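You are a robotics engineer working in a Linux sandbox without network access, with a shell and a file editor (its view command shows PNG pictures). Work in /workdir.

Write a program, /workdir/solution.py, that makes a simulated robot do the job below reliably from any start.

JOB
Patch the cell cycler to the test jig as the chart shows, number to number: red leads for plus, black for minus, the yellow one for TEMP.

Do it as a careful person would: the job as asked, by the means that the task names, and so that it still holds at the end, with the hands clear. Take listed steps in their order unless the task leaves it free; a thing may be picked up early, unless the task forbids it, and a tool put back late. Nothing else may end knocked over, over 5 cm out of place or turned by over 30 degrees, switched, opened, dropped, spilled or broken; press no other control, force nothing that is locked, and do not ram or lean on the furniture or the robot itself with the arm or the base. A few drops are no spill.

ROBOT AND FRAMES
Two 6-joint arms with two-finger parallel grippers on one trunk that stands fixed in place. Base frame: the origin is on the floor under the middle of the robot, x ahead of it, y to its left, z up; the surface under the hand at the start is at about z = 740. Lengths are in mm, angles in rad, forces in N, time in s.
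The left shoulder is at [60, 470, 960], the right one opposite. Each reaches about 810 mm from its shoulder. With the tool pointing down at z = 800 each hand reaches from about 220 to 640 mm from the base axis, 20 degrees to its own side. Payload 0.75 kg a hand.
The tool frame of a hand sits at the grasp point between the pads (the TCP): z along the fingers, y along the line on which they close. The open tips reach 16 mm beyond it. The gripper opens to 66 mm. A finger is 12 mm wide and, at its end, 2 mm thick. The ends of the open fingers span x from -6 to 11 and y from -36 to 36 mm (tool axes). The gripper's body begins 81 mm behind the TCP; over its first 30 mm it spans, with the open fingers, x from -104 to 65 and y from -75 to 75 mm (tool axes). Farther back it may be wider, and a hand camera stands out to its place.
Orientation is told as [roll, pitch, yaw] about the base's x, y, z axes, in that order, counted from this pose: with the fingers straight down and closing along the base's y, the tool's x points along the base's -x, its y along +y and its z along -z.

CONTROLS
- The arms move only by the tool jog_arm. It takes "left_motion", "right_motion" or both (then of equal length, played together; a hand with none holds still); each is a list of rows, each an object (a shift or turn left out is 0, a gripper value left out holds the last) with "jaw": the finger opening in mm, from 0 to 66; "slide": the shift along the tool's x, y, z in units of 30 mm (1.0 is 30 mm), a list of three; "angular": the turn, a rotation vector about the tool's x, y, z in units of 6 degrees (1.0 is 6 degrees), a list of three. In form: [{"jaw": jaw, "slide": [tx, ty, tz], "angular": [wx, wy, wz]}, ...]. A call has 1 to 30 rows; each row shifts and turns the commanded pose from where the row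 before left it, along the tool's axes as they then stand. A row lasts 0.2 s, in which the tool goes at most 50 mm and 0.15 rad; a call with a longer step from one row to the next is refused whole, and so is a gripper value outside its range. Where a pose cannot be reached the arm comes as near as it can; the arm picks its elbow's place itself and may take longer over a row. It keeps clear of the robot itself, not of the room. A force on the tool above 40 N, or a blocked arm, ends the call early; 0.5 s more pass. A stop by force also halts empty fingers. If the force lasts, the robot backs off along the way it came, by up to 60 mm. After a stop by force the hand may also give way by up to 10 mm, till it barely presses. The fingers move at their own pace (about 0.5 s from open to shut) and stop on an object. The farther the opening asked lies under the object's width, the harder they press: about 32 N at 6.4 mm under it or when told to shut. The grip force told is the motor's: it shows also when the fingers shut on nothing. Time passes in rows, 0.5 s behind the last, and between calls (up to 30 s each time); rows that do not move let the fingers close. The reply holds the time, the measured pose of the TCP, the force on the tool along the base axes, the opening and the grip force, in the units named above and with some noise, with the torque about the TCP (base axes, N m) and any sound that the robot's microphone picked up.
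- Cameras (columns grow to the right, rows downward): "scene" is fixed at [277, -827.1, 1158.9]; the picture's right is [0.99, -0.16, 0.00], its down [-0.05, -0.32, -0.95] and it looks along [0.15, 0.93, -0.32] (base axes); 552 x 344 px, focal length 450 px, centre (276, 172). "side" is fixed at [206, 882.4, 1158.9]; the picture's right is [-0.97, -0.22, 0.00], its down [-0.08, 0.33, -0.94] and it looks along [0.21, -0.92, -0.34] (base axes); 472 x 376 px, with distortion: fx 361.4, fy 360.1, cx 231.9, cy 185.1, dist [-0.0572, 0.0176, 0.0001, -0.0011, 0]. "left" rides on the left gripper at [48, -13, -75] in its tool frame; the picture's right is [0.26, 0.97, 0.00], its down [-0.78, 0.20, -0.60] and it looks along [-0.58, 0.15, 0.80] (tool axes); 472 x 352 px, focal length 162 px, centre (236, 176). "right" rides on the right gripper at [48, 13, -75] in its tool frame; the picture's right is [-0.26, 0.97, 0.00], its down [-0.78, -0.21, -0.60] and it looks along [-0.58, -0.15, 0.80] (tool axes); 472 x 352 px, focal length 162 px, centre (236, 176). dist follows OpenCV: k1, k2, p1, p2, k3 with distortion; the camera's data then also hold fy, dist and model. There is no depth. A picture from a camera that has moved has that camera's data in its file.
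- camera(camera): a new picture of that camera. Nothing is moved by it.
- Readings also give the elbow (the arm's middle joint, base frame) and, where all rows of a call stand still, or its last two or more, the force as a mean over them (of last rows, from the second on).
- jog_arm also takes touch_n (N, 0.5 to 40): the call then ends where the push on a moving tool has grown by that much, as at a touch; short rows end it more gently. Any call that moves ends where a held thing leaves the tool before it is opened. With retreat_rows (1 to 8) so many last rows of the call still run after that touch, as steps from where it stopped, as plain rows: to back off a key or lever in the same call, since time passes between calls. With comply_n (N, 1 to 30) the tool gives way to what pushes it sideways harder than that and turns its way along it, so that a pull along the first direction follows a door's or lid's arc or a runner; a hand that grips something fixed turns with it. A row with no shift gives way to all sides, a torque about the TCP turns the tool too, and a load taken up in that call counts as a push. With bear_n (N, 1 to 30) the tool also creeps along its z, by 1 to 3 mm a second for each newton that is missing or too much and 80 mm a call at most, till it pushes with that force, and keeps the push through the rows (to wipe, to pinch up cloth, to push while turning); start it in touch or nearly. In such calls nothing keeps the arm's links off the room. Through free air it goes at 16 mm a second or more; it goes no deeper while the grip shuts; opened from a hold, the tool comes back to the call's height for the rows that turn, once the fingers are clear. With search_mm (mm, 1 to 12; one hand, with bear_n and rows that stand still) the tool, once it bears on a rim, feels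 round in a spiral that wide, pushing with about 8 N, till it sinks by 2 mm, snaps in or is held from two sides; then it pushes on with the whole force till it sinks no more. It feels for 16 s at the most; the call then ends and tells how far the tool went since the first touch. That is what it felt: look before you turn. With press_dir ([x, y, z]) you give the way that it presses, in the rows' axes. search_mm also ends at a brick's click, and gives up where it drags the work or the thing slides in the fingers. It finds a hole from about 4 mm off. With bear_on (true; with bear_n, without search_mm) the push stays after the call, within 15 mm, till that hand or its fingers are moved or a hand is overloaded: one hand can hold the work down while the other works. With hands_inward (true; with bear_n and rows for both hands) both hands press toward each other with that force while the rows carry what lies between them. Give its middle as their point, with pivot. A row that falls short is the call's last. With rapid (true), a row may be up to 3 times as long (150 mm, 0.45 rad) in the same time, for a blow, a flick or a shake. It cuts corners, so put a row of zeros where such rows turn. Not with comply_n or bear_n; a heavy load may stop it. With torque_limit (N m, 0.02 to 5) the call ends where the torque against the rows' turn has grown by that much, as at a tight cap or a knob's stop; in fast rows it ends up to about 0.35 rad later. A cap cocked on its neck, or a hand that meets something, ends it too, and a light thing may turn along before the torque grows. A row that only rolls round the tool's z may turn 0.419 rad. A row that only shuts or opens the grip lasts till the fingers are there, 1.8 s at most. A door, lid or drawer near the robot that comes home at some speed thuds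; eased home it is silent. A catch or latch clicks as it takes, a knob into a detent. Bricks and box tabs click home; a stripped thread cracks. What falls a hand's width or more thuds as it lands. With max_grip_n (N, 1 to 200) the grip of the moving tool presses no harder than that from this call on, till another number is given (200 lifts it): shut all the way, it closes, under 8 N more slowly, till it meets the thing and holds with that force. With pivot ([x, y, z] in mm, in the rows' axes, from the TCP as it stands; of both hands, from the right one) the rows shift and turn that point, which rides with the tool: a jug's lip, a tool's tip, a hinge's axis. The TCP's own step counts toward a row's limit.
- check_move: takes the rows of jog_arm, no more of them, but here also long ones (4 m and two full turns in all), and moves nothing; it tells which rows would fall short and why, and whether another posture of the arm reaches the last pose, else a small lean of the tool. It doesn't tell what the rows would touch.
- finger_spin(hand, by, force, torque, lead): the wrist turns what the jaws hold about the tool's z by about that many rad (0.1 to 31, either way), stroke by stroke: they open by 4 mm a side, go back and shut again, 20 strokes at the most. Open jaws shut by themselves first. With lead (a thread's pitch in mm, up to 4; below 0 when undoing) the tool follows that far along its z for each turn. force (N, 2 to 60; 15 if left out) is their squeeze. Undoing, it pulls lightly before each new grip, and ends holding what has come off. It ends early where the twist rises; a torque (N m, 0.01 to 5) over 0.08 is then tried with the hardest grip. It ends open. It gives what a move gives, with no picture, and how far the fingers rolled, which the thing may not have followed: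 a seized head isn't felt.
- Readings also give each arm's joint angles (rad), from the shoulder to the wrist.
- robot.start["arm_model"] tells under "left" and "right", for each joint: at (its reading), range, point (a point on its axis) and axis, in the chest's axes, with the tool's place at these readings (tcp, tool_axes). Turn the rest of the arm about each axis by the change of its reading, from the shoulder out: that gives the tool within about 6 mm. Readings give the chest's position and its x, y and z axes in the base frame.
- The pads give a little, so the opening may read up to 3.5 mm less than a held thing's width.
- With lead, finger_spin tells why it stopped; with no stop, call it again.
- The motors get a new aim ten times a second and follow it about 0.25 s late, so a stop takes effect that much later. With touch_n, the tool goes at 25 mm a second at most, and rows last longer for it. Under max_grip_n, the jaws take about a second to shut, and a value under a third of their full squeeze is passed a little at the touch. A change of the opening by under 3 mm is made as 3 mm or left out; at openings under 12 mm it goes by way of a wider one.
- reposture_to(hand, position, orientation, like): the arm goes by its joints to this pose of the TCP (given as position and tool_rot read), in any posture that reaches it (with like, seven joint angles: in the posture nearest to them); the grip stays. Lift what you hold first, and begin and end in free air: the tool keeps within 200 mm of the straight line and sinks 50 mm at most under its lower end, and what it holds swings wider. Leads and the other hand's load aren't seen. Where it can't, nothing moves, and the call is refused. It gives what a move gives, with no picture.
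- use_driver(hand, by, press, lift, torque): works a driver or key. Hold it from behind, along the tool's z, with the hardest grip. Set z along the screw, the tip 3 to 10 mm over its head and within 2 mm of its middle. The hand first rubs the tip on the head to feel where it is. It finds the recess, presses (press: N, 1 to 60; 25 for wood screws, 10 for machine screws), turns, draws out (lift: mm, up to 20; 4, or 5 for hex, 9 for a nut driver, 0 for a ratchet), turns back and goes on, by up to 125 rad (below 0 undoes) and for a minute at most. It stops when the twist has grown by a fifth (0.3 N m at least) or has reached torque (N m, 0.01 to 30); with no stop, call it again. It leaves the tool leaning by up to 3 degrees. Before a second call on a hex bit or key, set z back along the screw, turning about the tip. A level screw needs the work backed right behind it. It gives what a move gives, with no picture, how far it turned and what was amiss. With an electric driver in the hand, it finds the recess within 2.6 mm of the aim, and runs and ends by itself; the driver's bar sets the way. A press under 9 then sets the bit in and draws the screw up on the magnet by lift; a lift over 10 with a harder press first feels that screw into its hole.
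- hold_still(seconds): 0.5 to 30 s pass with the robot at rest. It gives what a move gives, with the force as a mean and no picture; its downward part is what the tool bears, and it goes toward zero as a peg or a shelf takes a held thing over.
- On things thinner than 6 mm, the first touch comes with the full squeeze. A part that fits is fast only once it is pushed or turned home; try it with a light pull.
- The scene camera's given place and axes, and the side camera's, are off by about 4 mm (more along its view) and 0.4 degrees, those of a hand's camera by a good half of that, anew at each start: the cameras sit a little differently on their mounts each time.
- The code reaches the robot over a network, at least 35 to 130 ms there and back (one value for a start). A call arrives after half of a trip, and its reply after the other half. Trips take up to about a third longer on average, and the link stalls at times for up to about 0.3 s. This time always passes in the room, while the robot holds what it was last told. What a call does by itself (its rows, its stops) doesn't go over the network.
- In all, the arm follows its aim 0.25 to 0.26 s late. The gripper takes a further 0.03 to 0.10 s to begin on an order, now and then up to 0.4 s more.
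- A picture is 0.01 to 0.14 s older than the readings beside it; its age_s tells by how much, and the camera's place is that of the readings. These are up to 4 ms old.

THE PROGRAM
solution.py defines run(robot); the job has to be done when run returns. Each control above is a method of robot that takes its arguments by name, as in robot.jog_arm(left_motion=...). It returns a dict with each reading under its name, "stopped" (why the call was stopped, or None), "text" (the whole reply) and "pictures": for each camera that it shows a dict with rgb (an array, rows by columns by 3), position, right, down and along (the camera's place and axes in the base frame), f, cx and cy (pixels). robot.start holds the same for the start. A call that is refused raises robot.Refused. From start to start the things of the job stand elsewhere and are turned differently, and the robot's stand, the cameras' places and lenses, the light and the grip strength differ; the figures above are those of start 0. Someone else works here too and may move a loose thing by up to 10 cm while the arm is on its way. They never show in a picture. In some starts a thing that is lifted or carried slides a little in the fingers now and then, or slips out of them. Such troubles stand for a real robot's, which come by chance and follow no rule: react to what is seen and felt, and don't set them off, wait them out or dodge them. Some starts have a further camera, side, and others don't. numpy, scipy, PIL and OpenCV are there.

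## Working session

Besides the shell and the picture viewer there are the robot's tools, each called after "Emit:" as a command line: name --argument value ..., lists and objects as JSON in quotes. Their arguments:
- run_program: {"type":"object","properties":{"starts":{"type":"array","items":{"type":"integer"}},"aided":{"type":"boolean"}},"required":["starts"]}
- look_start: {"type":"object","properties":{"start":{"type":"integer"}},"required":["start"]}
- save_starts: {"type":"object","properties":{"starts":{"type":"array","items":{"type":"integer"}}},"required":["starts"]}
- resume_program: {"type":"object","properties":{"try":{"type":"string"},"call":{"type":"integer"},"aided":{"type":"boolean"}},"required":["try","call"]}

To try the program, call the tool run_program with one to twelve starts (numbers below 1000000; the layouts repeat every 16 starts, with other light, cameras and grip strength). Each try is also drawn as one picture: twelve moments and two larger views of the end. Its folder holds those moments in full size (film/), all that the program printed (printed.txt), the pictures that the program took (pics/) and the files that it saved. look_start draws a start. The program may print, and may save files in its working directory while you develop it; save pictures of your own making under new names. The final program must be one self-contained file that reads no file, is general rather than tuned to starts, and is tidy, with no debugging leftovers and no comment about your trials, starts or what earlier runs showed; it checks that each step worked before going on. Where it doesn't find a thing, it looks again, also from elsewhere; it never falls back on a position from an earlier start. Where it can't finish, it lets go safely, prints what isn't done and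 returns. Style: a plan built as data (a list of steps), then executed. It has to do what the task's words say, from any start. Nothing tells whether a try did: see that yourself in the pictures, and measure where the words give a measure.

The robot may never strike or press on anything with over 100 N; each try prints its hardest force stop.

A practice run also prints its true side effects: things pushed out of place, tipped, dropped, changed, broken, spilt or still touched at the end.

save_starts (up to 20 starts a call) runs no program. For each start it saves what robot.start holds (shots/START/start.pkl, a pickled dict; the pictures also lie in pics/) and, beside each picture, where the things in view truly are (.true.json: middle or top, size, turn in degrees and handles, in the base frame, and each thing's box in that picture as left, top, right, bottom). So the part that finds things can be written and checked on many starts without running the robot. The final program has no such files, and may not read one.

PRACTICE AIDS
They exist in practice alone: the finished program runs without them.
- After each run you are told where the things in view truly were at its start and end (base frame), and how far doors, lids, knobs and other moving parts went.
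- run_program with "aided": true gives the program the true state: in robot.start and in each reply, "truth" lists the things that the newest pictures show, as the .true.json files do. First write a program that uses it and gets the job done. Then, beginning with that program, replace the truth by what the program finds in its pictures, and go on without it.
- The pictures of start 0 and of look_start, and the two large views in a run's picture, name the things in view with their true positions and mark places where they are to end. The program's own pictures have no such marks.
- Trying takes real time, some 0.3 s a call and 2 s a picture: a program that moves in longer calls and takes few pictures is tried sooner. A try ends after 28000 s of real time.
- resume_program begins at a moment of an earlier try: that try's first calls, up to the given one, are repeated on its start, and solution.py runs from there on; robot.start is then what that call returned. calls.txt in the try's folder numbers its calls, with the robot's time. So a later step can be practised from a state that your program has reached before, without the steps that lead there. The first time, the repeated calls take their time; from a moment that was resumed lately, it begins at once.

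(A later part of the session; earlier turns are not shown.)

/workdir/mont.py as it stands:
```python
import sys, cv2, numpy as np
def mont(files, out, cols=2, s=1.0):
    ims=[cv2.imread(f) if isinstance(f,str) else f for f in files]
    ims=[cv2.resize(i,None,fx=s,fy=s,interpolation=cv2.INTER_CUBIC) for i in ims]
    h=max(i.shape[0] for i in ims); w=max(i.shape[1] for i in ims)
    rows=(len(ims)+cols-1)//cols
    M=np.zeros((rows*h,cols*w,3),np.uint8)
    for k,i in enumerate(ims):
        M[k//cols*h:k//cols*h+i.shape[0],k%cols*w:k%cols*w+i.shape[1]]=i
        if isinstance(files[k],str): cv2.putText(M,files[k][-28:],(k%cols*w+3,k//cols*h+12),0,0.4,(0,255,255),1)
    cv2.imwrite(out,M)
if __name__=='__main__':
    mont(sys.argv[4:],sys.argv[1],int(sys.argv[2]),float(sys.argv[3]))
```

View /workdir/v/a.png

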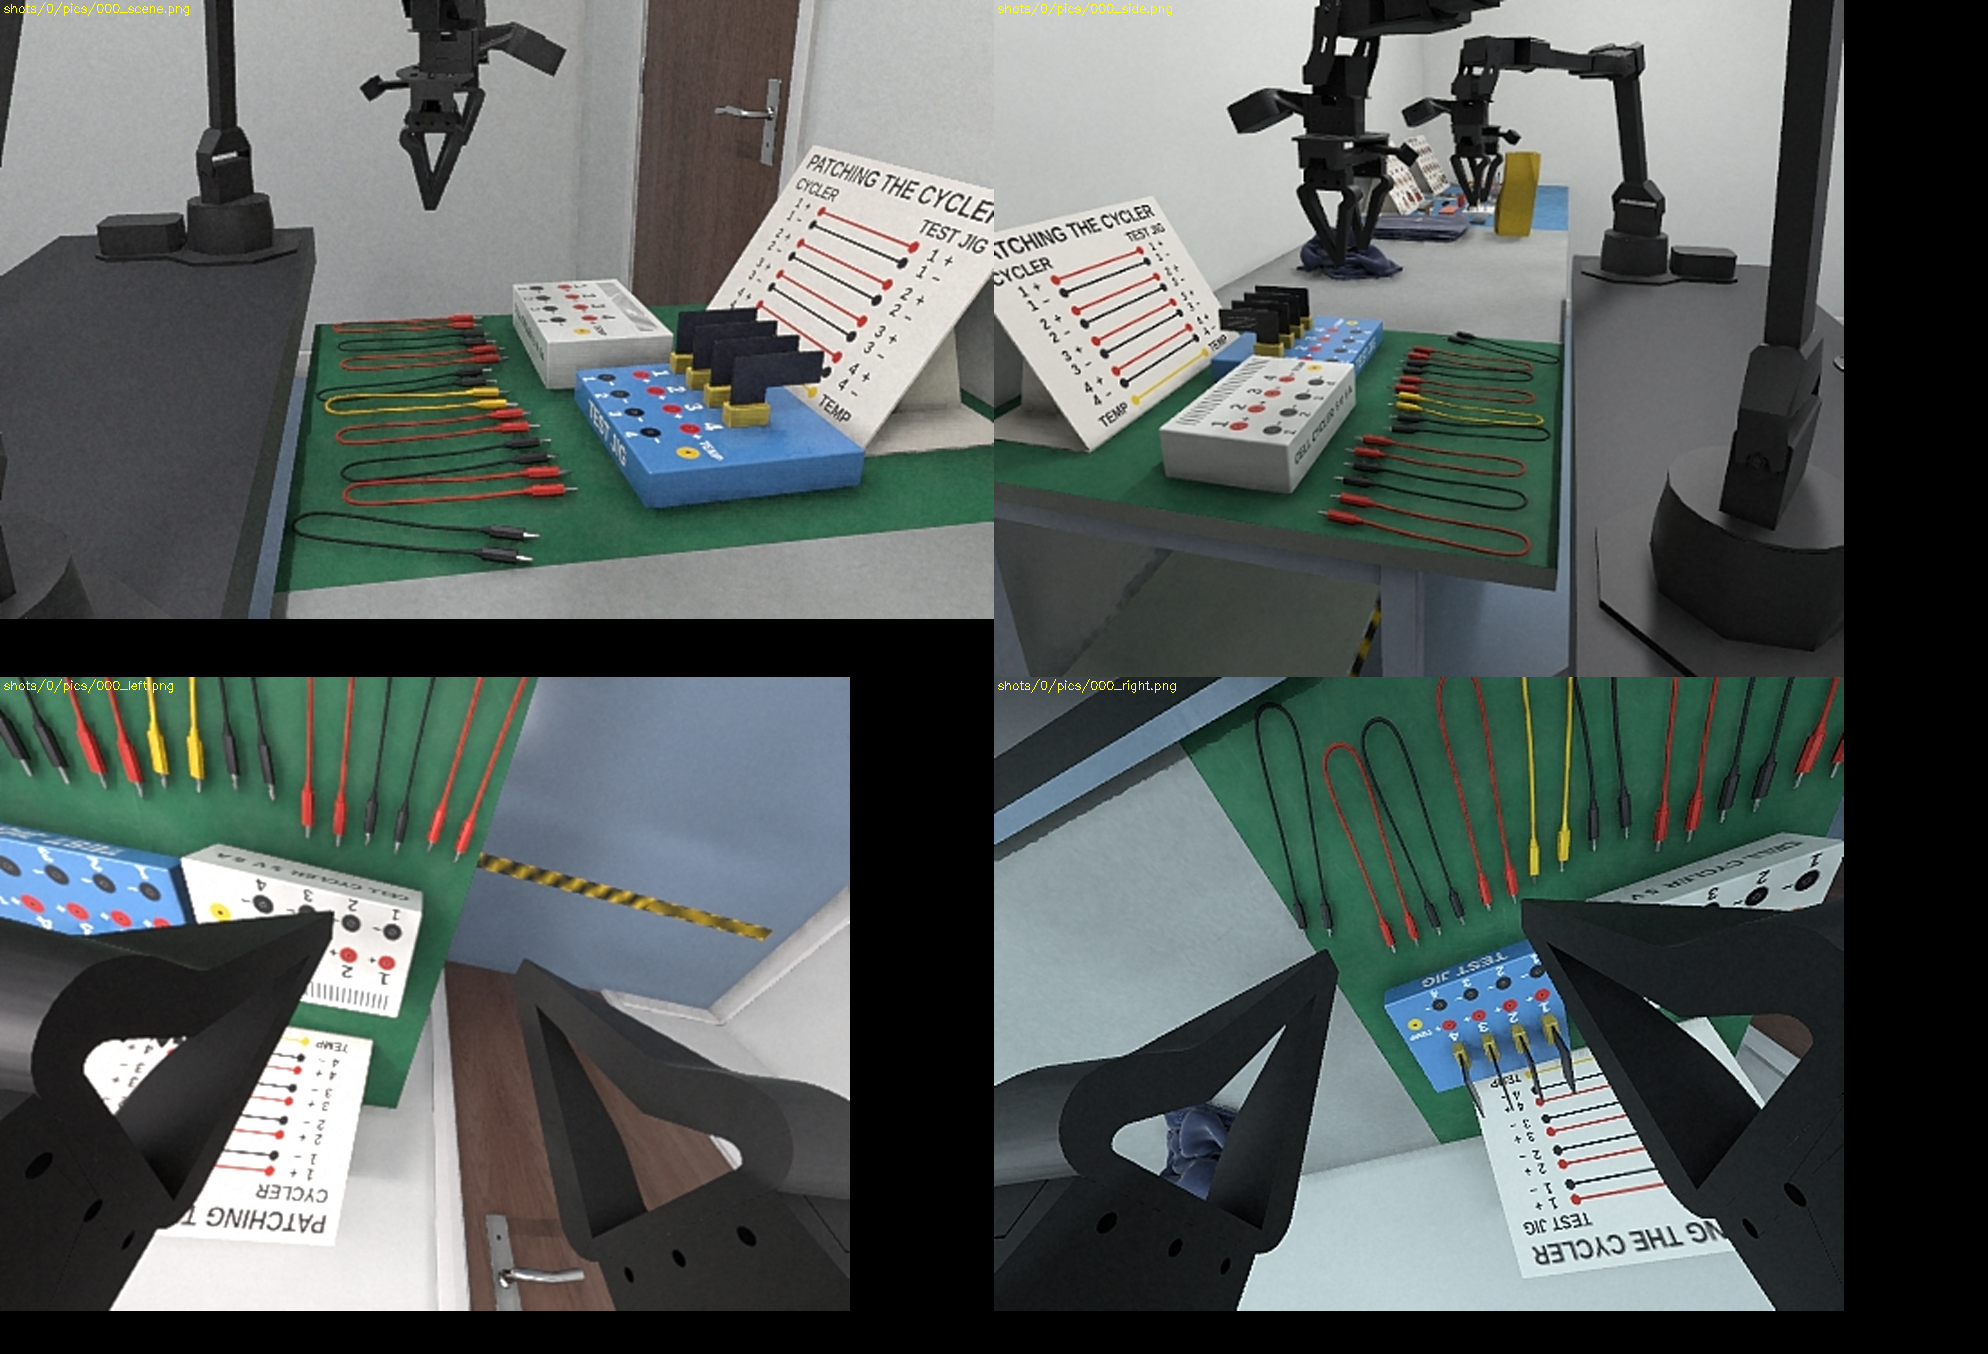

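View /workdir/v/b.png

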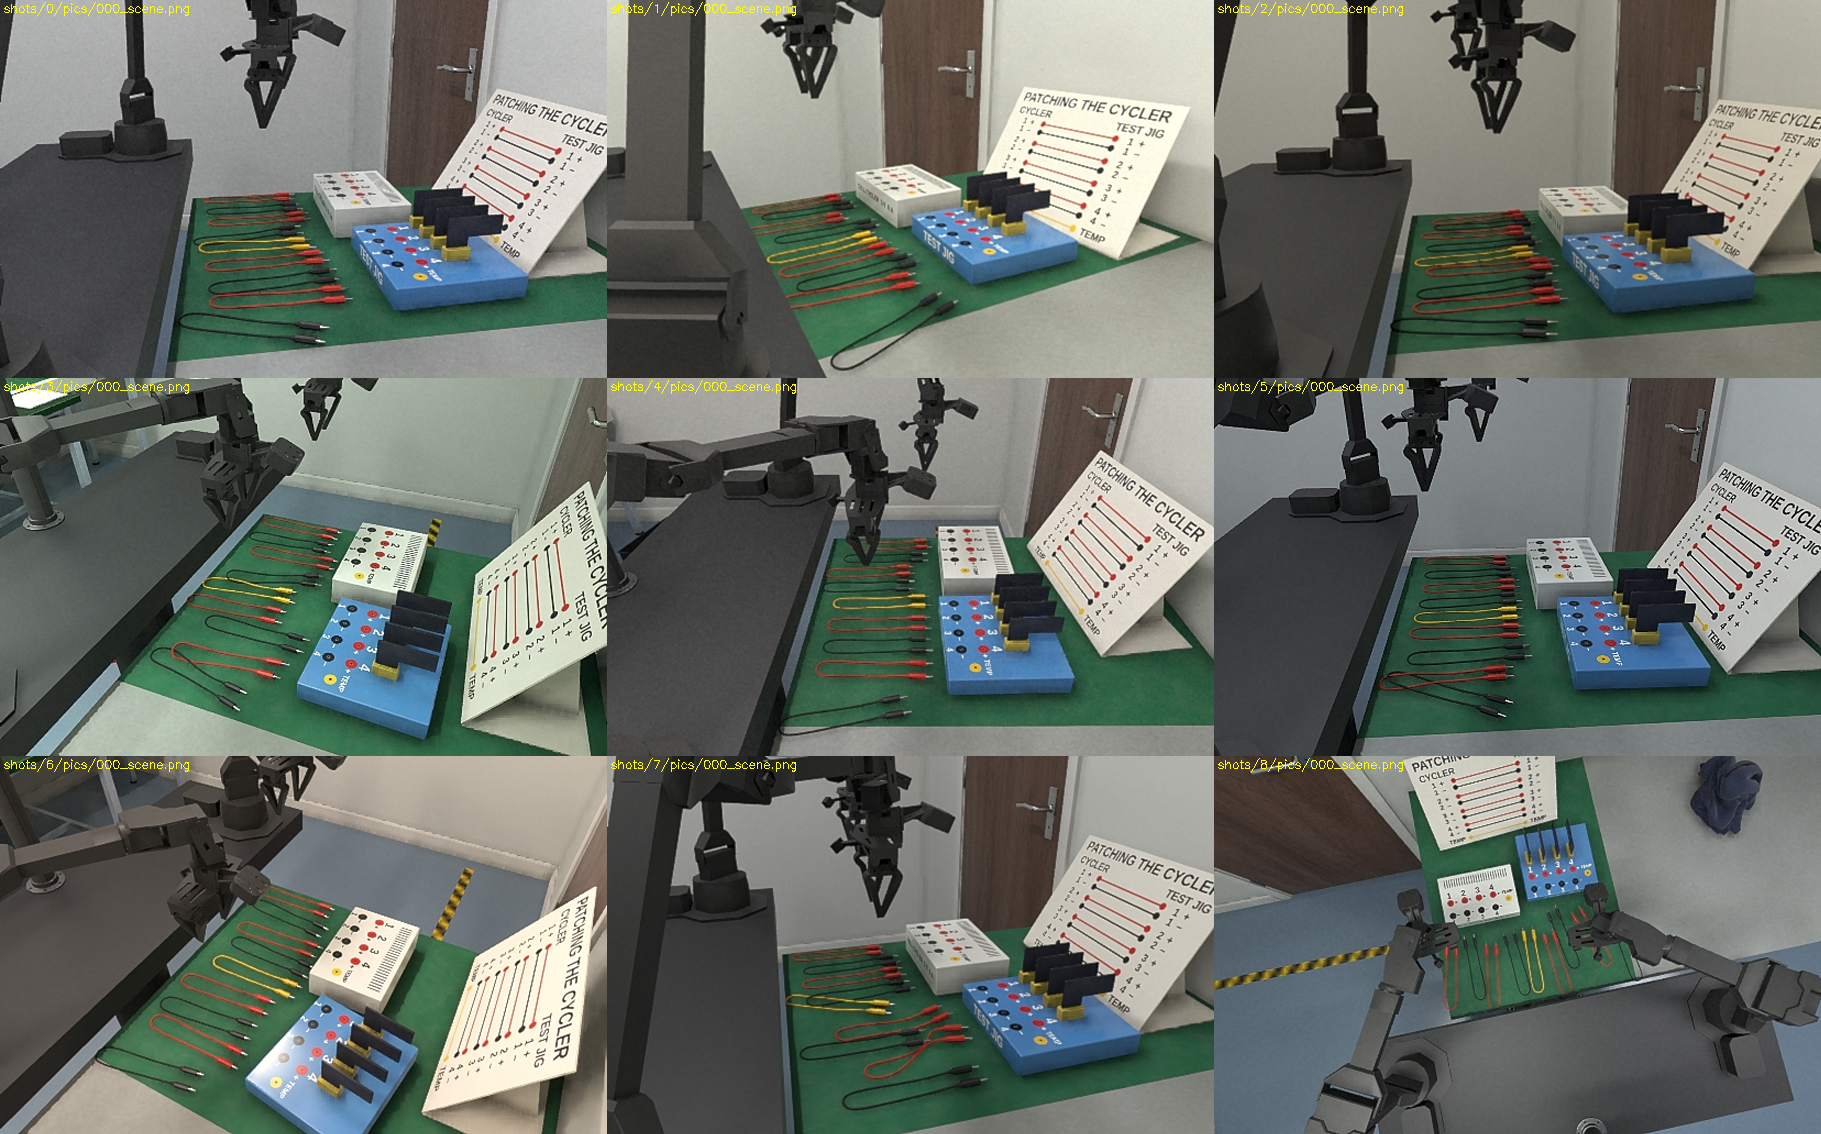

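View /workdir/v/c.png

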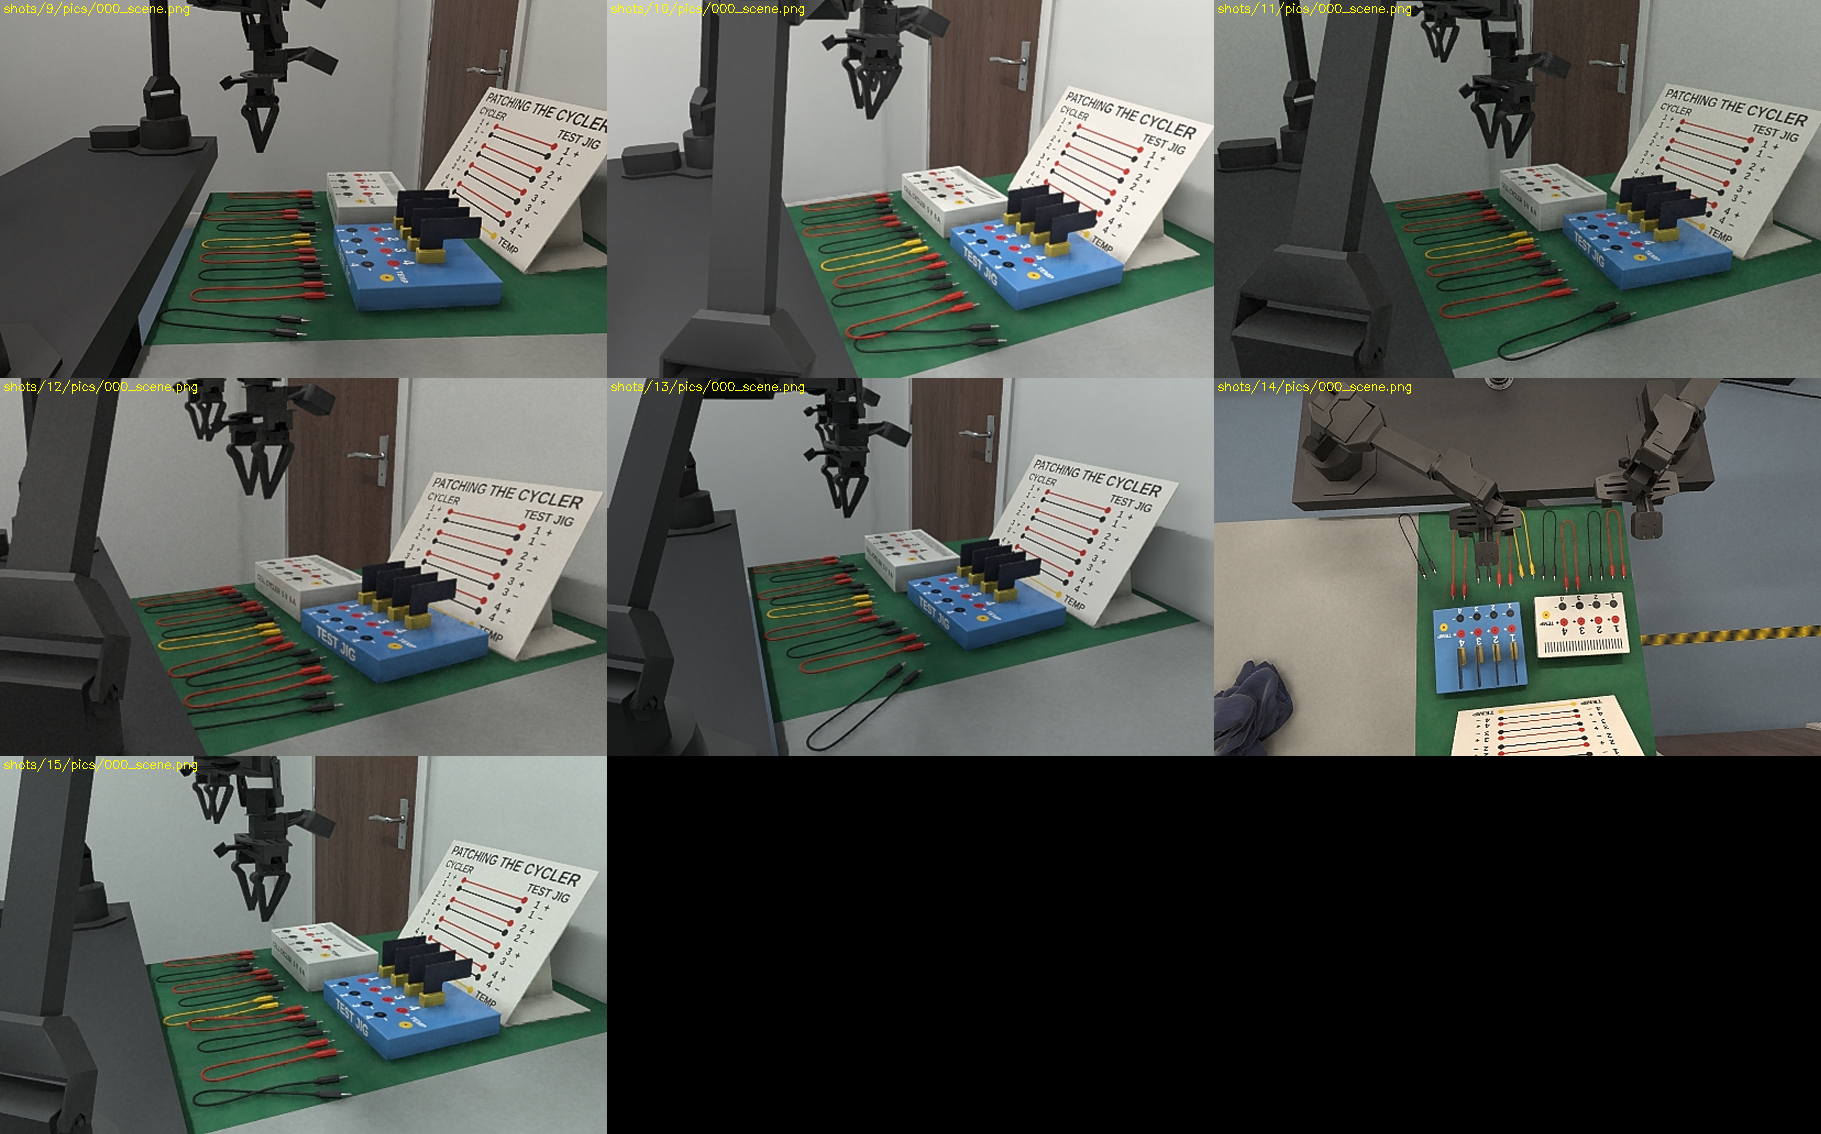

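```bash
cd /workdir && cat > ortho.py <<'E'
import pickle, numpy as np, cv2, json, glob
from mont import mont
def proj(c,P):
    d=P-np.array(c['position']); z=d@np.array(c['along']); x=d@np.array(c['right'])/z; y=d@np.array(c['down'])/z
    if 'dist' in c:
        k1,k2,p1,p2,k3=c['dist']; r=x*x+y*y; s=1+k1*r+k2*r*r+k3*r**3
        x,y=x*s+2*p1*x*y+p2*(r+2*x*x), y*s+p1*(r+2*y*y)+2*p2*x*y
    return np.stack([c['cx']+c['f']*x,c['cy']+c.get('fy',c['f'])*y],-1)
def ortho(c,z,x0=150,x1=750,y0=-400,y1=500,s=1.5):
    X,Y=np.meshgrid(np.arange(x1,x0,-s),np.arange(y1,y0,-s),indexing='ij')
    uv=proj(c,np.stack([X,Y,X*0+z],-1)).astype(np.float32)
    return cv2.remap(c['rgb'][...,::-1].copy(),uv[...,0],uv[...,1],cv2.INTER_CUBIC)
if __name__=='__main__':
    ims=[]
    for s in range(16):
        d=pickle.load(open(f'shots/{s}/start.pkl','rb'))
        T=json.load(open(f'shots/{s}/pics/000_scene.true.json'))['things']
        print(s,list(d['pictures']),d['pictures']['scene']['position'],d['pictures']['left']['f'],d['pictures']['left'].get('dist'),d['pictures']['left']['rgb'].shape,d['chest position'],d['left_position'],d['right_position'],d['arm_model']['left']['point'][1])
        print('   ',[(t['name'][0],*map(int,t['centre']),int(t['yaw'])) for t in T if 'plug' in t['name']])
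        im=ortho(d['pictures']['scene'],745); cv2.putText(im,str(s),(5,20),0,.7,(0,255,255),2)
        for x in range(200,750,100): cv2.line(im,(0,int((750-x)/1.5)),(600,int((750-x)/1.5)),(255,255,255),1)
        for y in range(-300,500,100): cv2.line(im,(int((500-y)/1.5),0),(int((500-y)/1.5),400),(255,255,255) if y else (0,0,255),1)
        ims.append(im)
    mont(ims,'v/a.png',4,0.8)
E
python3 ortho.py
```

```text
0 ['scene', 'right', 'left', 'side'] [ 277.  -827.1 1158.9] 161.7 None (352, 472, 3) [-0.1, -0.0, 960.0] [407.0, 295.5, 1033.4] [339.0, -101.8, 1029.2] [60.0, 470.0, 0.0]
    [('r', 412, 335, 746, 85), ('r', 409, 302, 746, 85), ('b', 418, 265, 746, 88), ('b', 417, 232, 746, 88), ('r', 425, 200, 746, 88), ('r', 425, 167, 746, 88), ('b', 397, 129, 746, 97), ('b', 397, 96, 746, 90), ('y', 407, 63, 746, 82), ('y', 411, 29, 746, 84)]
1 ['scene', 'right', 'left', 'side'] [  84.5 -773.9 1130.2] 161.7 None (352, 472, 3) [0.1, 0.0, 959.9] [357.0, 263.0, 1059.7] [279.9, -75.9, 1062.1] [60.0, 470.0, 0.0]
    [('r', 425, 330, 746, 90), ('r', 425, 298, 746, 90), ('b', 436, 264, 746, 84), ('b', 432, 231, 746, 84), ('r', 387, 198, 746, 86), ('r', 385, 165, 746, 86), ('b', 434, 130, 746, 86), ('b', 432, 97, 746, 86), ('y', 404, 61, 746, 91), ('y', 405, 28, 746, 91)]
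2 ['scene', 'right', 'left', 'side'] [ 262.7 -845.5 1070.8] 161.7 None (352, 472, 3) [0.1, 0.1, 960.0] [313.1, 166.0, 1088.3] [337.1, -107.6, 1003.3] [60.0, 470.0, 0.0]
    [('r', 427, 329, 746, 100), ('r', 433, 296, 746, 100), ('b', 434, 260, 746, 91), ('b', 435, 227, 746, 91), ('r', 411, 197, 746, 89), ('r', 410, 164, 746, 89), ('b', 419, 131, 746, 93), ('b', 421, 98, 746, 93), ('y', 401, 65, 746, 96), ('y', 404, 32, 746, 96)]
3 ['scene', 'right', 'left', 'side'] [ 698.1 -666.7 1404.7] 161.7 None (352, 472, 3) [-0.0, -0.0, 960.1] [377.0, 275.4, 1037.9] [348.9, -60.8, 1003.7] [60.0, 470.0, 0.0]
    [('r', 398, 332, 746, 87), ('r', 397, 299, 746, 87), ('b', 395, 269, 746, 92), ('b', 396, 236, 746, 92), ('r', 428, 206, 746, 91), ('r', 428, 174, 746, 91), ('b', 416, 135, 746, 106), ('b', 418, 103, 746, 100), ('y', 379, 63, 746, 97), ('y', 387, 31, 746, 90)]
4 ['scene', 'right', 'left', 'side'] [ 413.3 -730.4 1363.6] 161.7 None (352, 472, 3) [0.0, -0.2, 960.1] [445.9, 274.7, 1001.5] [341.1, -92.9, 978.6] [60.0, 470.0, 0.0]
    [('r', 437, 331, 746, 92), ('r', 438, 298, 746, 92), ('b', 425, 264, 746, 90), ('b', 425, 232, 746, 90), ('r', 390, 202, 746, 92), ('r', 391, 169, 746, 92), ('b', 390, 139, 746, 91), ('b', 390, 106, 746, 91), ('y', 426, 75, 746, 90), ('y', 426, 43, 746, 90)]
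5 ['scene', 'right', 'left', 'side'] [ 374.9 -797.1 1257.8] 161.7 None (352, 472, 3) [-0.0, -0.1, 959.8] [376.3, 277.1, 1072.5] [287.0, -41.3, 1059.8] [60.0, 470.0, 0.0]
    [('r', 417, 330, 746, 85), ('r', 414, 297, 746, 85), ('b', 425, 264, 746, 90), ('b', 425, 232, 746, 90), ('r', 428, 196, 746, 91), ('r', 428, 164, 746, 91), ('b', 426, 132, 746, 92), ('b', 428, 99, 746, 92), ('y', 425, 66, 746, 90), ('y', 425, 34, 746, 90)]
6 ['scene', 'right', 'left', 'side'] [ 776.4 -512.3 1540.4] 161.7 None (352, 472, 3) [0.1, -0.1, 959.9] [346.0, 235.0, 1077.8] [349.8, -51.6, 977.2] [60.0, 470.0, 0.0]
    [('r', 390, 334, 746, 88), ('r', 389, 301, 746, 88), ('b', 407, 263, 746, 83), ('b', 403, 230, 746, 83), ('r', 423, 195, 746, 91), ('r', 424, 162, 746, 91), ('b', 438, 132, 746, 87), ('b', 436, 99, 746, 87), ('y', 438, 66, 746, 90), ('y', 438, 33, 746, 90)]
7 ['scene', 'right', 'left', 'side'] [ 206.9 -744.8 1238.6] 161.7 None (352, 472, 3) [-0.2, -0.1, 960.1] [357.1, 218.4, 1030.6] [345.7, -75.9, 1004.1] [60.0, 470.0, 0.0]
    [('r', 406, 328, 746, 85), ('r', 403, 295, 746, 85), ('b', 425, 264, 746, 90), ('b', 425, 232, 746, 90), ('r', 420, 200, 746, 90), ('r', 420, 167, 746, 90), ('b', 418, 136, 746, 89), ('b', 424, 102, 746, 93), ('y', 370, 59, 746, 68), ('y', 356, 31, 746, 64)]
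8 ['scene', 'right', 'left', 'side'] [ 285.   114.3 1816.5] 161.7 None (352, 472, 3) [-0.1, -0.0, 959.8] [395.4, 300.3, 1023.7] [341.1, -94.0, 978.5] [60.0, 470.0, 0.0]
    [('r', 415, 330, 746, 78), ('r', 409, 298, 746, 78), ('b', 425, 264, 746, 90), ('b', 425, 232, 746, 90), ('r', 391, 199, 746, 81), ('r', 386, 167, 746, 81), ('b', 408, 130, 746, 94), ('b', 411, 97, 746, 94), ('y', 411, 66, 746, 88), ('y', 410, 34, 746, 88)]
9 ['scene', 'right', 'left', 'side'] [ 378.1 -819.  1141.6] 161.7 None (352, 472, 3) [-0.0, -0.0, 960.2] [347.5, 233.2, 1089.9] [343.7, -85.5, 978.1] [60.0, 470.0, 0.0]
    [('r', 433, 336, 746, 87), ('r', 432, 303, 746, 87), ('b', 431, 260, 746, 93), ('b', 433, 227, 746, 93), ('r', 394, 198, 746, 88), ('r', 393, 165, 746, 88), ('b', 429, 130, 746, 86), ('b', 427, 97, 746, 86), ('y', 413, 62, 746, 91), ('y', 413, 29, 746, 91)]
10 ['scene', 'right', 'left', 'side'] [  71.7 -755.6 1218.4] 161.7 None (352, 472, 3) [-0.2, 0.1, 960.2] [406.7, 244.7, 1031.8] [281.4, -70.4, 1069.0] [60.0, 470.0, 0.0]
    [('r', 438, 331, 746, 84), ('r', 435, 298, 746, 84), ('b', 418, 266, 746, 87), ('b', 416, 233, 746, 87), ('r', 413, 196, 746, 83), ('r', 409, 163, 746, 83), ('b', 425, 132, 746, 90), ('b', 425, 100, 746, 90), ('y', 416, 67, 746, 91), ('y', 417, 34, 746, 91)]
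11 ['scene', 'right', 'left', 'side'] [  88.8 -771.2 1164.3] 161.7 None (352, 472, 3) [0.1, -0.2, 960.0] [331.7, 255.1, 1093.1] [345.8, -74.9, 978.3] [60.0, 470.0, 0.0]
    [('r', 425, 330, 746, 90), ('r', 425, 298, 746, 90), ('b', 426, 267, 746, 87), ('b', 424, 234, 746, 87), ('r', 419, 195, 746, 88), ('r', 418, 162, 746, 88), ('b', 425, 132, 746, 90), ('b', 425, 100, 746, 90), ('y', 436, 61, 746, 89), ('y', 436, 28, 746, 89)]
12 ['scene', 'right', 'left', 'side'] [  85.2 -766.7 1100.9] 161.7 None (352, 472, 3) [0.0, -0.1, 959.9] [368.2, 266.7, 1092.8] [343.4, -86.4, 1023.5] [60.0, 470.0, 0.0]
    [('r', 418, 326, 746, 90), ('r', 418, 293, 746, 90), ('b', 422, 263, 746, 87), ('b', 420, 230, 746, 87), ('r', 431, 197, 746, 91), ('r', 432, 164, 746, 91), ('b', 428, 131, 746, 91), ('b', 428, 98, 746, 91), ('y', 415, 66, 746, 85), ('y', 412, 33, 746, 85)]
13 ['scene', 'right', 'left', 'side'] [ 166.5 -818.3 1169. ] 161.7 None (352, 472, 3) [-0.0, 0.0, 960.0] [405.8, 274.2, 1030.5] [351.1, -43.7, 976.9] [60.0, 470.0, 0.0]
    [('r', 394, 333, 746, 89), ('r', 393, 300, 746, 89), ('b', 426, 261, 746, 89), ('b', 426, 228, 746, 89), ('r', 391, 196, 746, 97), ('r', 394, 163, 746, 97), ('b', 416, 128, 746, 87), ('b', 414, 95, 746, 87), ('y', 405, 63, 746, 85), ('y', 403, 30, 746, 85)]
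14 ['scene', 'right', 'left', 'side'] [ 651.2   13.  1798.2] 161.7 None (352, 472, 3) [0.1, -0.1, 960.1] [337.5, 247.7, 1077.2] [350.5, -47.3, 977.5] [60.0, 470.0, 0.0]
    [('r', 410, 334, 746, 88), ('r', 408, 301, 746, 88), ('b', 408, 270, 746, 86), ('b', 406, 237, 746, 86), ('r', 437, 197, 746, 89), ('r', 436, 164, 746, 89), ('b', 400, 132, 746, 85), ('b', 397, 99, 746, 85), ('y', 390, 68, 746, 95), ('y', 394, 35, 746, 95)]
15 ['scene', 'right', 'left', 'side'] [ 132.3 -805.8 1176. ] 161.7 None (352, 472, 3) [-0.2, 0.2, 959.8] [346.0, 235.5, 1086.4] [340.7, -95.6, 978.4] [60.0, 470.0, 0.0]
    [('r', 427, 330, 746, 82), ('r', 423, 297, 746, 82), ('b', 399, 259, 746, 88), ('b', 397, 226, 746, 88), ('r', 425, 198, 746, 90), ('r', 425, 166, 746, 90), ('b', 426, 133, 746, 91), ('b', 427, 100, 746, 91), ('y', 391, 62, 746, 90), ('y', 391, 29, 746, 90)]
```

View /workdir/v/a.png

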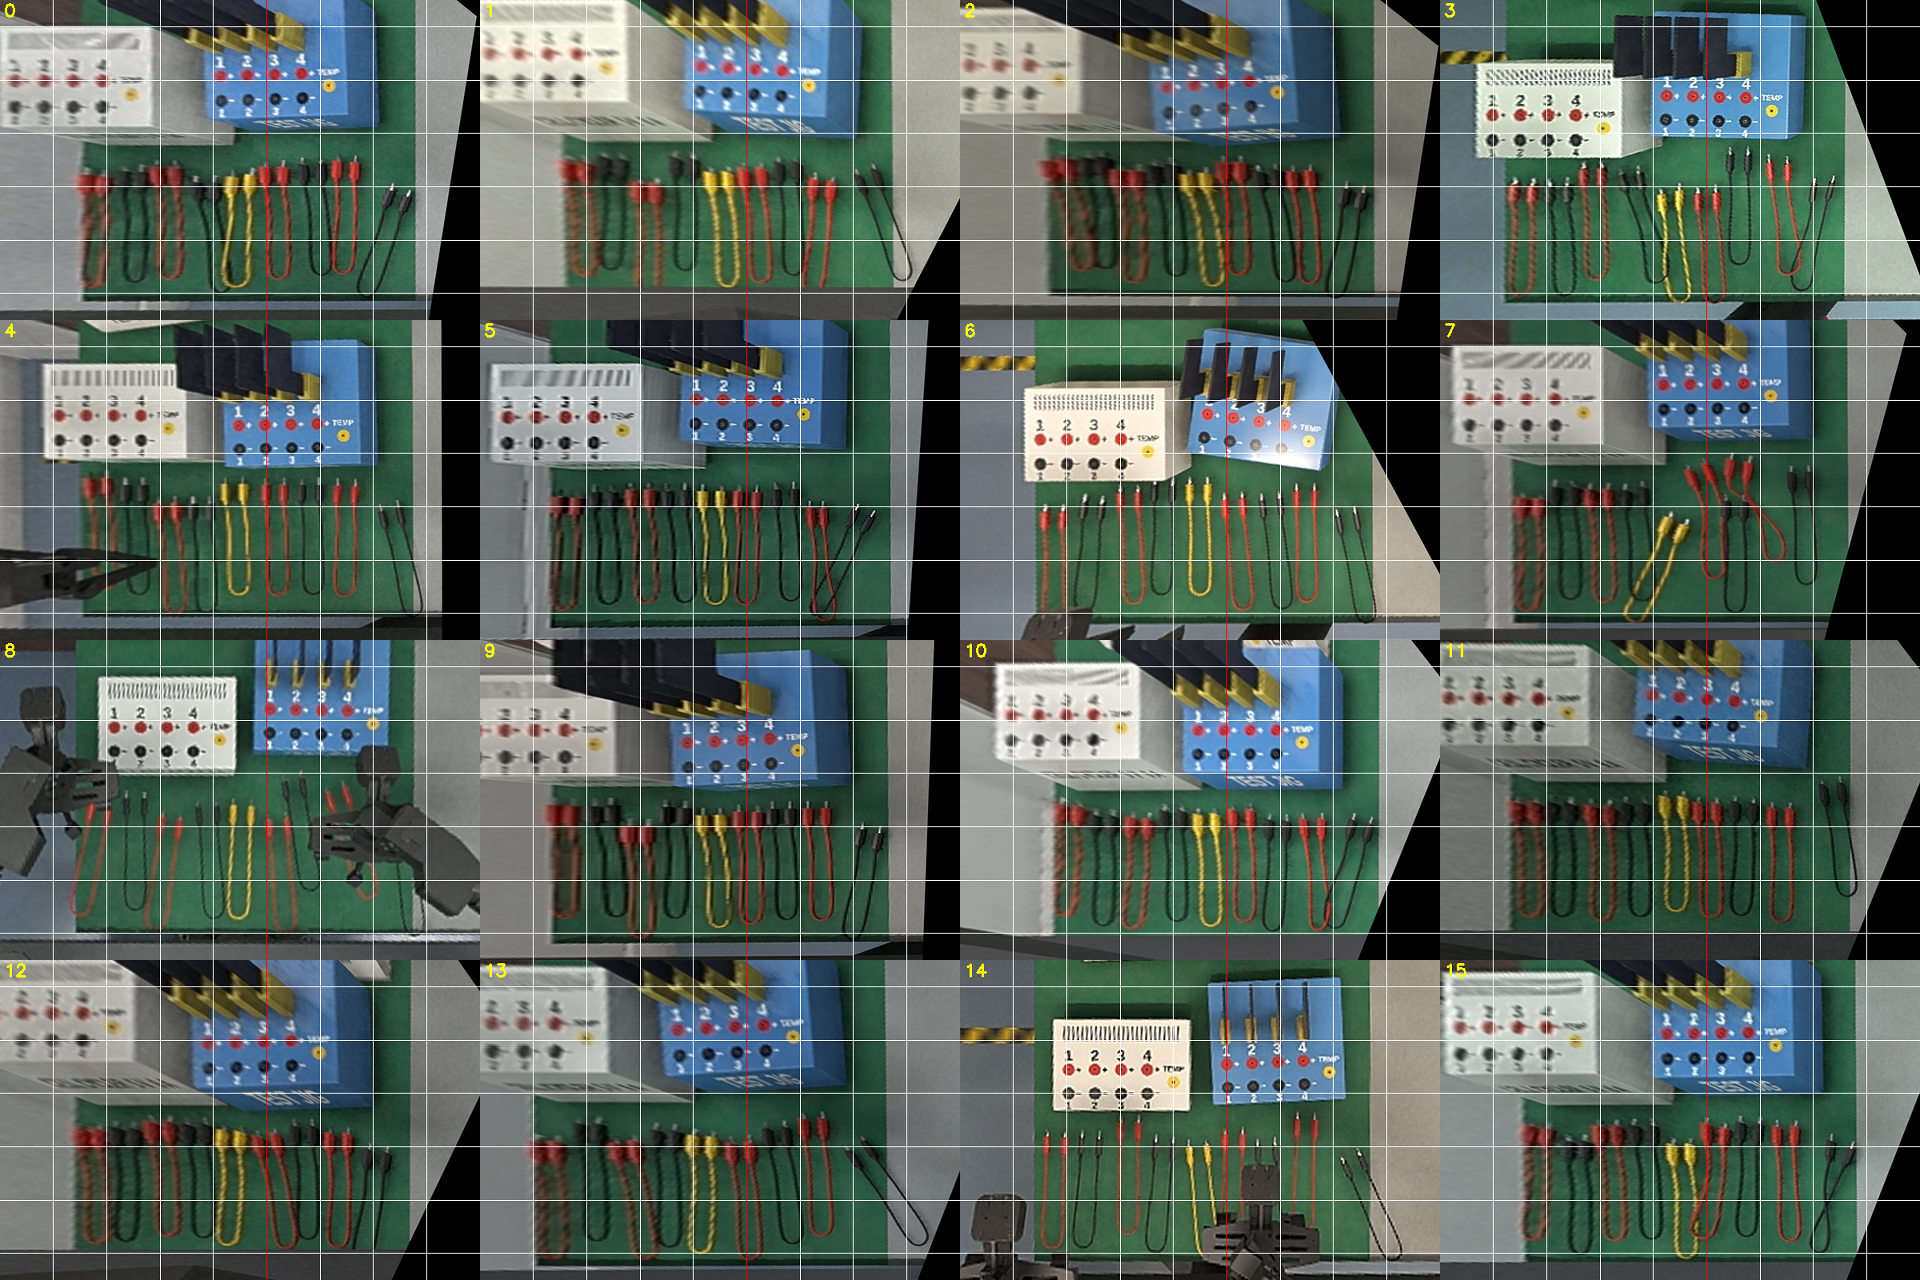

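```bash
cd /workdir && cat > kin.py <<'E'
import numpy as np, time, pickle
from scipy.spatial.transform import Rotation as Rot
R0=np.diag([-1.,1.,-1.])
def rv(v): return Rot.from_rotvec(v).as_matrix()
def logr(R): return Rot.from_matrix(R).as_rotvec()
def Rz(a): return rv([0,0,a])
def Ry(a): return rv([0,a,0])
def Rx(a): return rv([a,0,0])
def rpy2R(r): return Rot.from_euler('xyz',r).as_matrix()@R0
def R2rpy(R): return Rot.from_matrix(R@R0.T).as_euler('xyz')
def unit(v): v=np.asarray(v,float); return v/np.linalg.norm(v)
def wrap(a): return (a+np.pi)%(2*np.pi)-np.pi
SH={'left':np.array([60.,470,960]),'right':np.array([60.,-470,960])}
SG={'left':-1,'right':1}
L1=np.hypot(60,300);A1=np.arctan2(60,300);L2=300.;L3=199.7
LO=np.array([-3.054,-1.815,0.035,-3.054,-1.8326,-3.054]);HI=np.array([3.054,1.2217,3.1067,3.054,2.199,3.054])
T0=np.array([[0,0,1],[0,1,0],[-1,0,0.]])
def fk(h,q):
    s=SG[h];R=Rz(s*q[0])@Ry(q[1]);p=SH[h]+R@[60,0,300]
    R=R@Ry(q[2]-np.pi/2);p=p+R@[L2,0,0]
    R=R@Rx(s*q[3])@Ry(q[4])@Rx(s*q[5]);p=p+R@[L3,0,0]
    return p,R@T0
def ik(h,p,R,flip=False):
    s=SG[h];w=p-L3*R[:,2]-SH[h];az=np.arctan2(w[1],w[0]);r=np.hypot(w[0],w[1]);d=np.hypot(r,w[2])
    if d>=L1+L2: return None
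    e=np.arccos((d*d-L1*L1-L2*L2)/(2*L1*L2));u=np.arctan2(r,w[2])-np.arctan2(L2*np.sin(e),L1+L2*np.cos(e))
    q1=u-A1;q2=e+A1
    M=(Rz(az)@Ry(q1+q2-np.pi/2)).T@R@T0.T
    b=np.arccos(np.clip(M[0,0],-1,1));a=np.arctan2(M[1,0],-M[2,0]);c=np.arctan2(M[0,1],M[0,2])
    if flip:a,b,c=wrap(a+np.pi),-b,wrap(c+np.pi)
    return np.array([s*az,q1,q2,s*a,b,s*c])
def pickR(yaw,t):
    return Rz(yaw)@Ry(-t)@Rz(np.pi)@R0
def insR(az,t):
    return Rz(az)@Ry(-(np.pi/2-t))@R0
def q7(q): return [float(q[0]),float(q[1]),0.]+[float(a) for a in q[2:]]
E
python3 - <<'E'
from kin import *
np.set_printoptions(precision=2,suppress=True,linewidth=200)
d=pickle.load(open('shots/0/start.pkl','rb'))
for h in SH:
    q=np.delete(d[h+'_joint angles'],2);p,R=fk(h,q);print(p,d[h+'_position'],R2rpy(R),d[h+'_tool_rot'],ik(h,p,R))
t=np.radians(33)
for h in SH:
  for y in (330,200,60,-60,-200,-260):
    print(h,y,*[ik(h,np.array([415,y,757.]),pickR(np.radians(a),t)) for a in (-30,0,30)])
for h in SH:
  for x,y in ((545,285),(545,145),(520,95),(560,0),(560,-140),(540,-190)):
    print(h,y,*[ik(h,np.array([x,y,825.]),insR(np.radians(a),t)) for a in (-30,0,30)])
E
cat > e1.py <<'E'
LOG=[]
class Arm:
    def __init__(s,robot,h):
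        s.r=robot;s.h=h;s.read(robot.start);s.cp,s.cR=s.p.copy(),s.R.copy()
    def read(s,o):
        s.o=o;s.p=np.array(o[s.h+'_position']);s.R=rpy2R(o[s.h+'_tool_rot']);s.q=np.delete(o[s.h+'_joint angles'],2)
    def show(s,tag,t0):
        o=s.o;print(tag,'t',o['time_s'],'real %.1f'%(time.time()-t0),'cmd',s.cp.round(1),'err',(s.p-s.cp).round(1),np.degrees(logr(s.R@s.cR.T)).round(1),'F',o[s.h+'_force'],'w',o[s.h+'_grip_width'],o[s.h+'_grasp_force'],'q',s.q,o['stopped'],list(o.get('pictures',{})))
        LOG.append((tag,o))
    def jog(s,p,R,jaw=None,n=None,tag='jog',**k):
        t0=time.time();p=np.array(p,float);w=logr(s.cR.T@R)
        n=n or int(max(1,np.ceil(np.linalg.norm(p-s.cp)/40),np.ceil(np.linalg.norm(w)/.14)))
        rows=[]
        for i in range(n):
            Ri=s.cR@rv(w*i/n);r={'slide':(Ri.T@(p-s.cp)/n/30).tolist(),'angular':(w/n/np.radians(6)).tolist()}
            if jaw is not None:r['jaw']=jaw
            rows.append(r)
        s.read(s.r.jog_arm(**{s.h+'_motion':rows},**k));s.cp,s.cR=p,R;s.show(tag,t0);return s.o
    def rep(s,p,R):
        t0=time.time();p=np.array(p,float)
        s.read(s.r.reposture_to(hand=s.h,position=p.tolist(),orientation=R2rpy(R).tolist(),like=q7(ik(s.h,p,R))));s.cp,s.cR=p,R;s.show('rep',t0);return s.o
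    def cam(s,c=None):
        t0=time.time();o=s.r.camera(camera=c or s.h);print('cam',c,o.get('time_s'),'real %.1f'%(time.time()-t0));LOG.append(('cam',o));return o
E
cat kin.py e1.py > solution.py; cat >> solution.py <<'E'
def run(robot):
  try:
    a=Arm(robot,'left');t=np.radians(33)
    o=a.jog(a.cp+[0,-30,0],a.cR);print(o['text'],list(o))
    for i in range(3): a.jog(a.cp,a.cR)
    for i in range(4): a.jog(a.cp+[0,-2,0],a.cR)
    for i in range(4): a.jog(a.cp+[0,0,-2],a.cR)
    o=a.rep([500,200,900],pickR(0,t));print(o['text'])
    o=a.cam();print(o['text'],list(o));print(o.get('truth'))
    a.jog(a.cp,a.cR)
    a.jog([500,0,900],pickR(-.6,t));o=a.cam();print(o.get('truth'))
    a.jog([410,200,880],pickR(0,t));a.cam()
    a.jog([410,200,800],pickR(0,t),jaw=30);o=a.cam();print(o.get('truth'));a.cam('scene');a.cam('side')
  finally:
    pickle.dump(LOG,open('log.pkl','wb'))
E
```

```text
[ 407.2   295.38 1033.42] [407.0, 295.5, 1033.4] [ 0.    0.01 -0.  ] [0.003, 0.007, 0.0] [0.47 0.11 1.53 0.   1.52 0.46]
[ 338.94 -101.39 1029.02] [339.0, -101.8, 1029.2] [-0.01  0.01  0.  ] [-0.011, 0.005, 0.002] [0.92 0.37 1.16 0.   1.62 0.92]
left 330 [0.32 0.42 2.39 2.7  0.26 0.25] [ 0.52  0.44  2.36 -2.11  0.32 -0.57] [ 0.64  0.5   2.2  -1.25  0.56 -0.85]
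left 200 [ 0.69  0.52  2.15 -2.36  0.13 -0.63] [ 0.83  0.56  2.04 -1.29  0.43 -1.14] [ 0.89  0.66  1.82 -0.87  0.78 -1.05]
left 60 [ 0.94  0.71  1.7  -0.87  0.29 -1.94] [ 1.03  0.8   1.51 -0.83  0.69 -1.5 ] [ 1.06  0.95  1.18 -0.65  1.11 -1.23]
left -60 [ 1.07  0.99  1.11 -0.52  0.6  -2.23] [ 1.14  1.18  0.72 -0.6   1.07 -1.76] None
left -200 None None None
left -260 None None None
right 330 None None None
right 200 None None None
right 60 None [ 1.14  1.18  0.72 -0.6   1.07 -1.76] [ 1.07  0.99  1.11 -0.52  0.6  -2.23]
right -60 [ 1.06  0.95  1.18 -0.65  1.11 -1.23] [ 1.03  0.8   1.51 -0.83  0.69 -1.5 ] [ 0.94  0.71  1.7  -0.87  0.29 -1.94]
right -200 [ 0.89  0.66  1.82 -0.87  0.78 -1.05] [ 0.83  0.56  2.04 -1.29  0.43 -1.14] [ 0.69  0.52  2.15 -2.36  0.13 -0.63]
right -260 [ 0.79  0.57  2.01 -1.02  0.67 -0.97] [ 0.71  0.49  2.2  -1.61  0.36 -0.9 ] [ 0.54  0.46  2.28 -3.1   0.18 -0.03]
left 285 [ 0.29  0.52  2.08  2.71  0.48 -2.88] [ 0.53  0.54  2.03 -2.21  0.56  2.6 ] [ 0.67  0.67  1.74 -1.4   0.91  2.24]
left 145 [ 0.62  0.64  1.82 -2.89  0.32  2.95] [ 0.8   0.72  1.64 -1.62  0.64  2.14] [ 0.88  0.93  1.19 -1.13  1.15  1.98]
left 95 [ 0.75  0.66  1.76 -2.52  0.32  2.67] [ 0.91  0.77  1.53 -1.48  0.73  2.05] [ 0.97  1.02  1.01 -1.07  1.27  1.92]
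left 0 [ 0.83  0.91  1.24 -1.49  0.25  1.66] [ 0.96  1.11  0.83 -1.11  0.87  1.58] None
left -140 None None None
left -190 None None None
right 285 None None None
right 145 None None None
right 95 None None [ 0.99  1.11  0.83 -1.    0.46  1.22]
right 0 None [ 0.96  1.11  0.83 -1.11  0.87  1.58] [ 0.83  0.91  1.24 -1.49  0.25  1.66]
right -140 [ 0.86  0.98  1.1  -1.12  1.16  1.92] [ 0.78  0.75  1.57 -1.58  0.63  2.08] [ 0.61  0.67  1.75 -2.88  0.28  2.94]
right -190 [ 0.83  0.82  1.43 -1.21  1.07  2.08] [ 0.73  0.64  1.81 -1.8   0.61  2.3 ] [ 0.53  0.58  1.94 -3.13  0.38  3.13]
```

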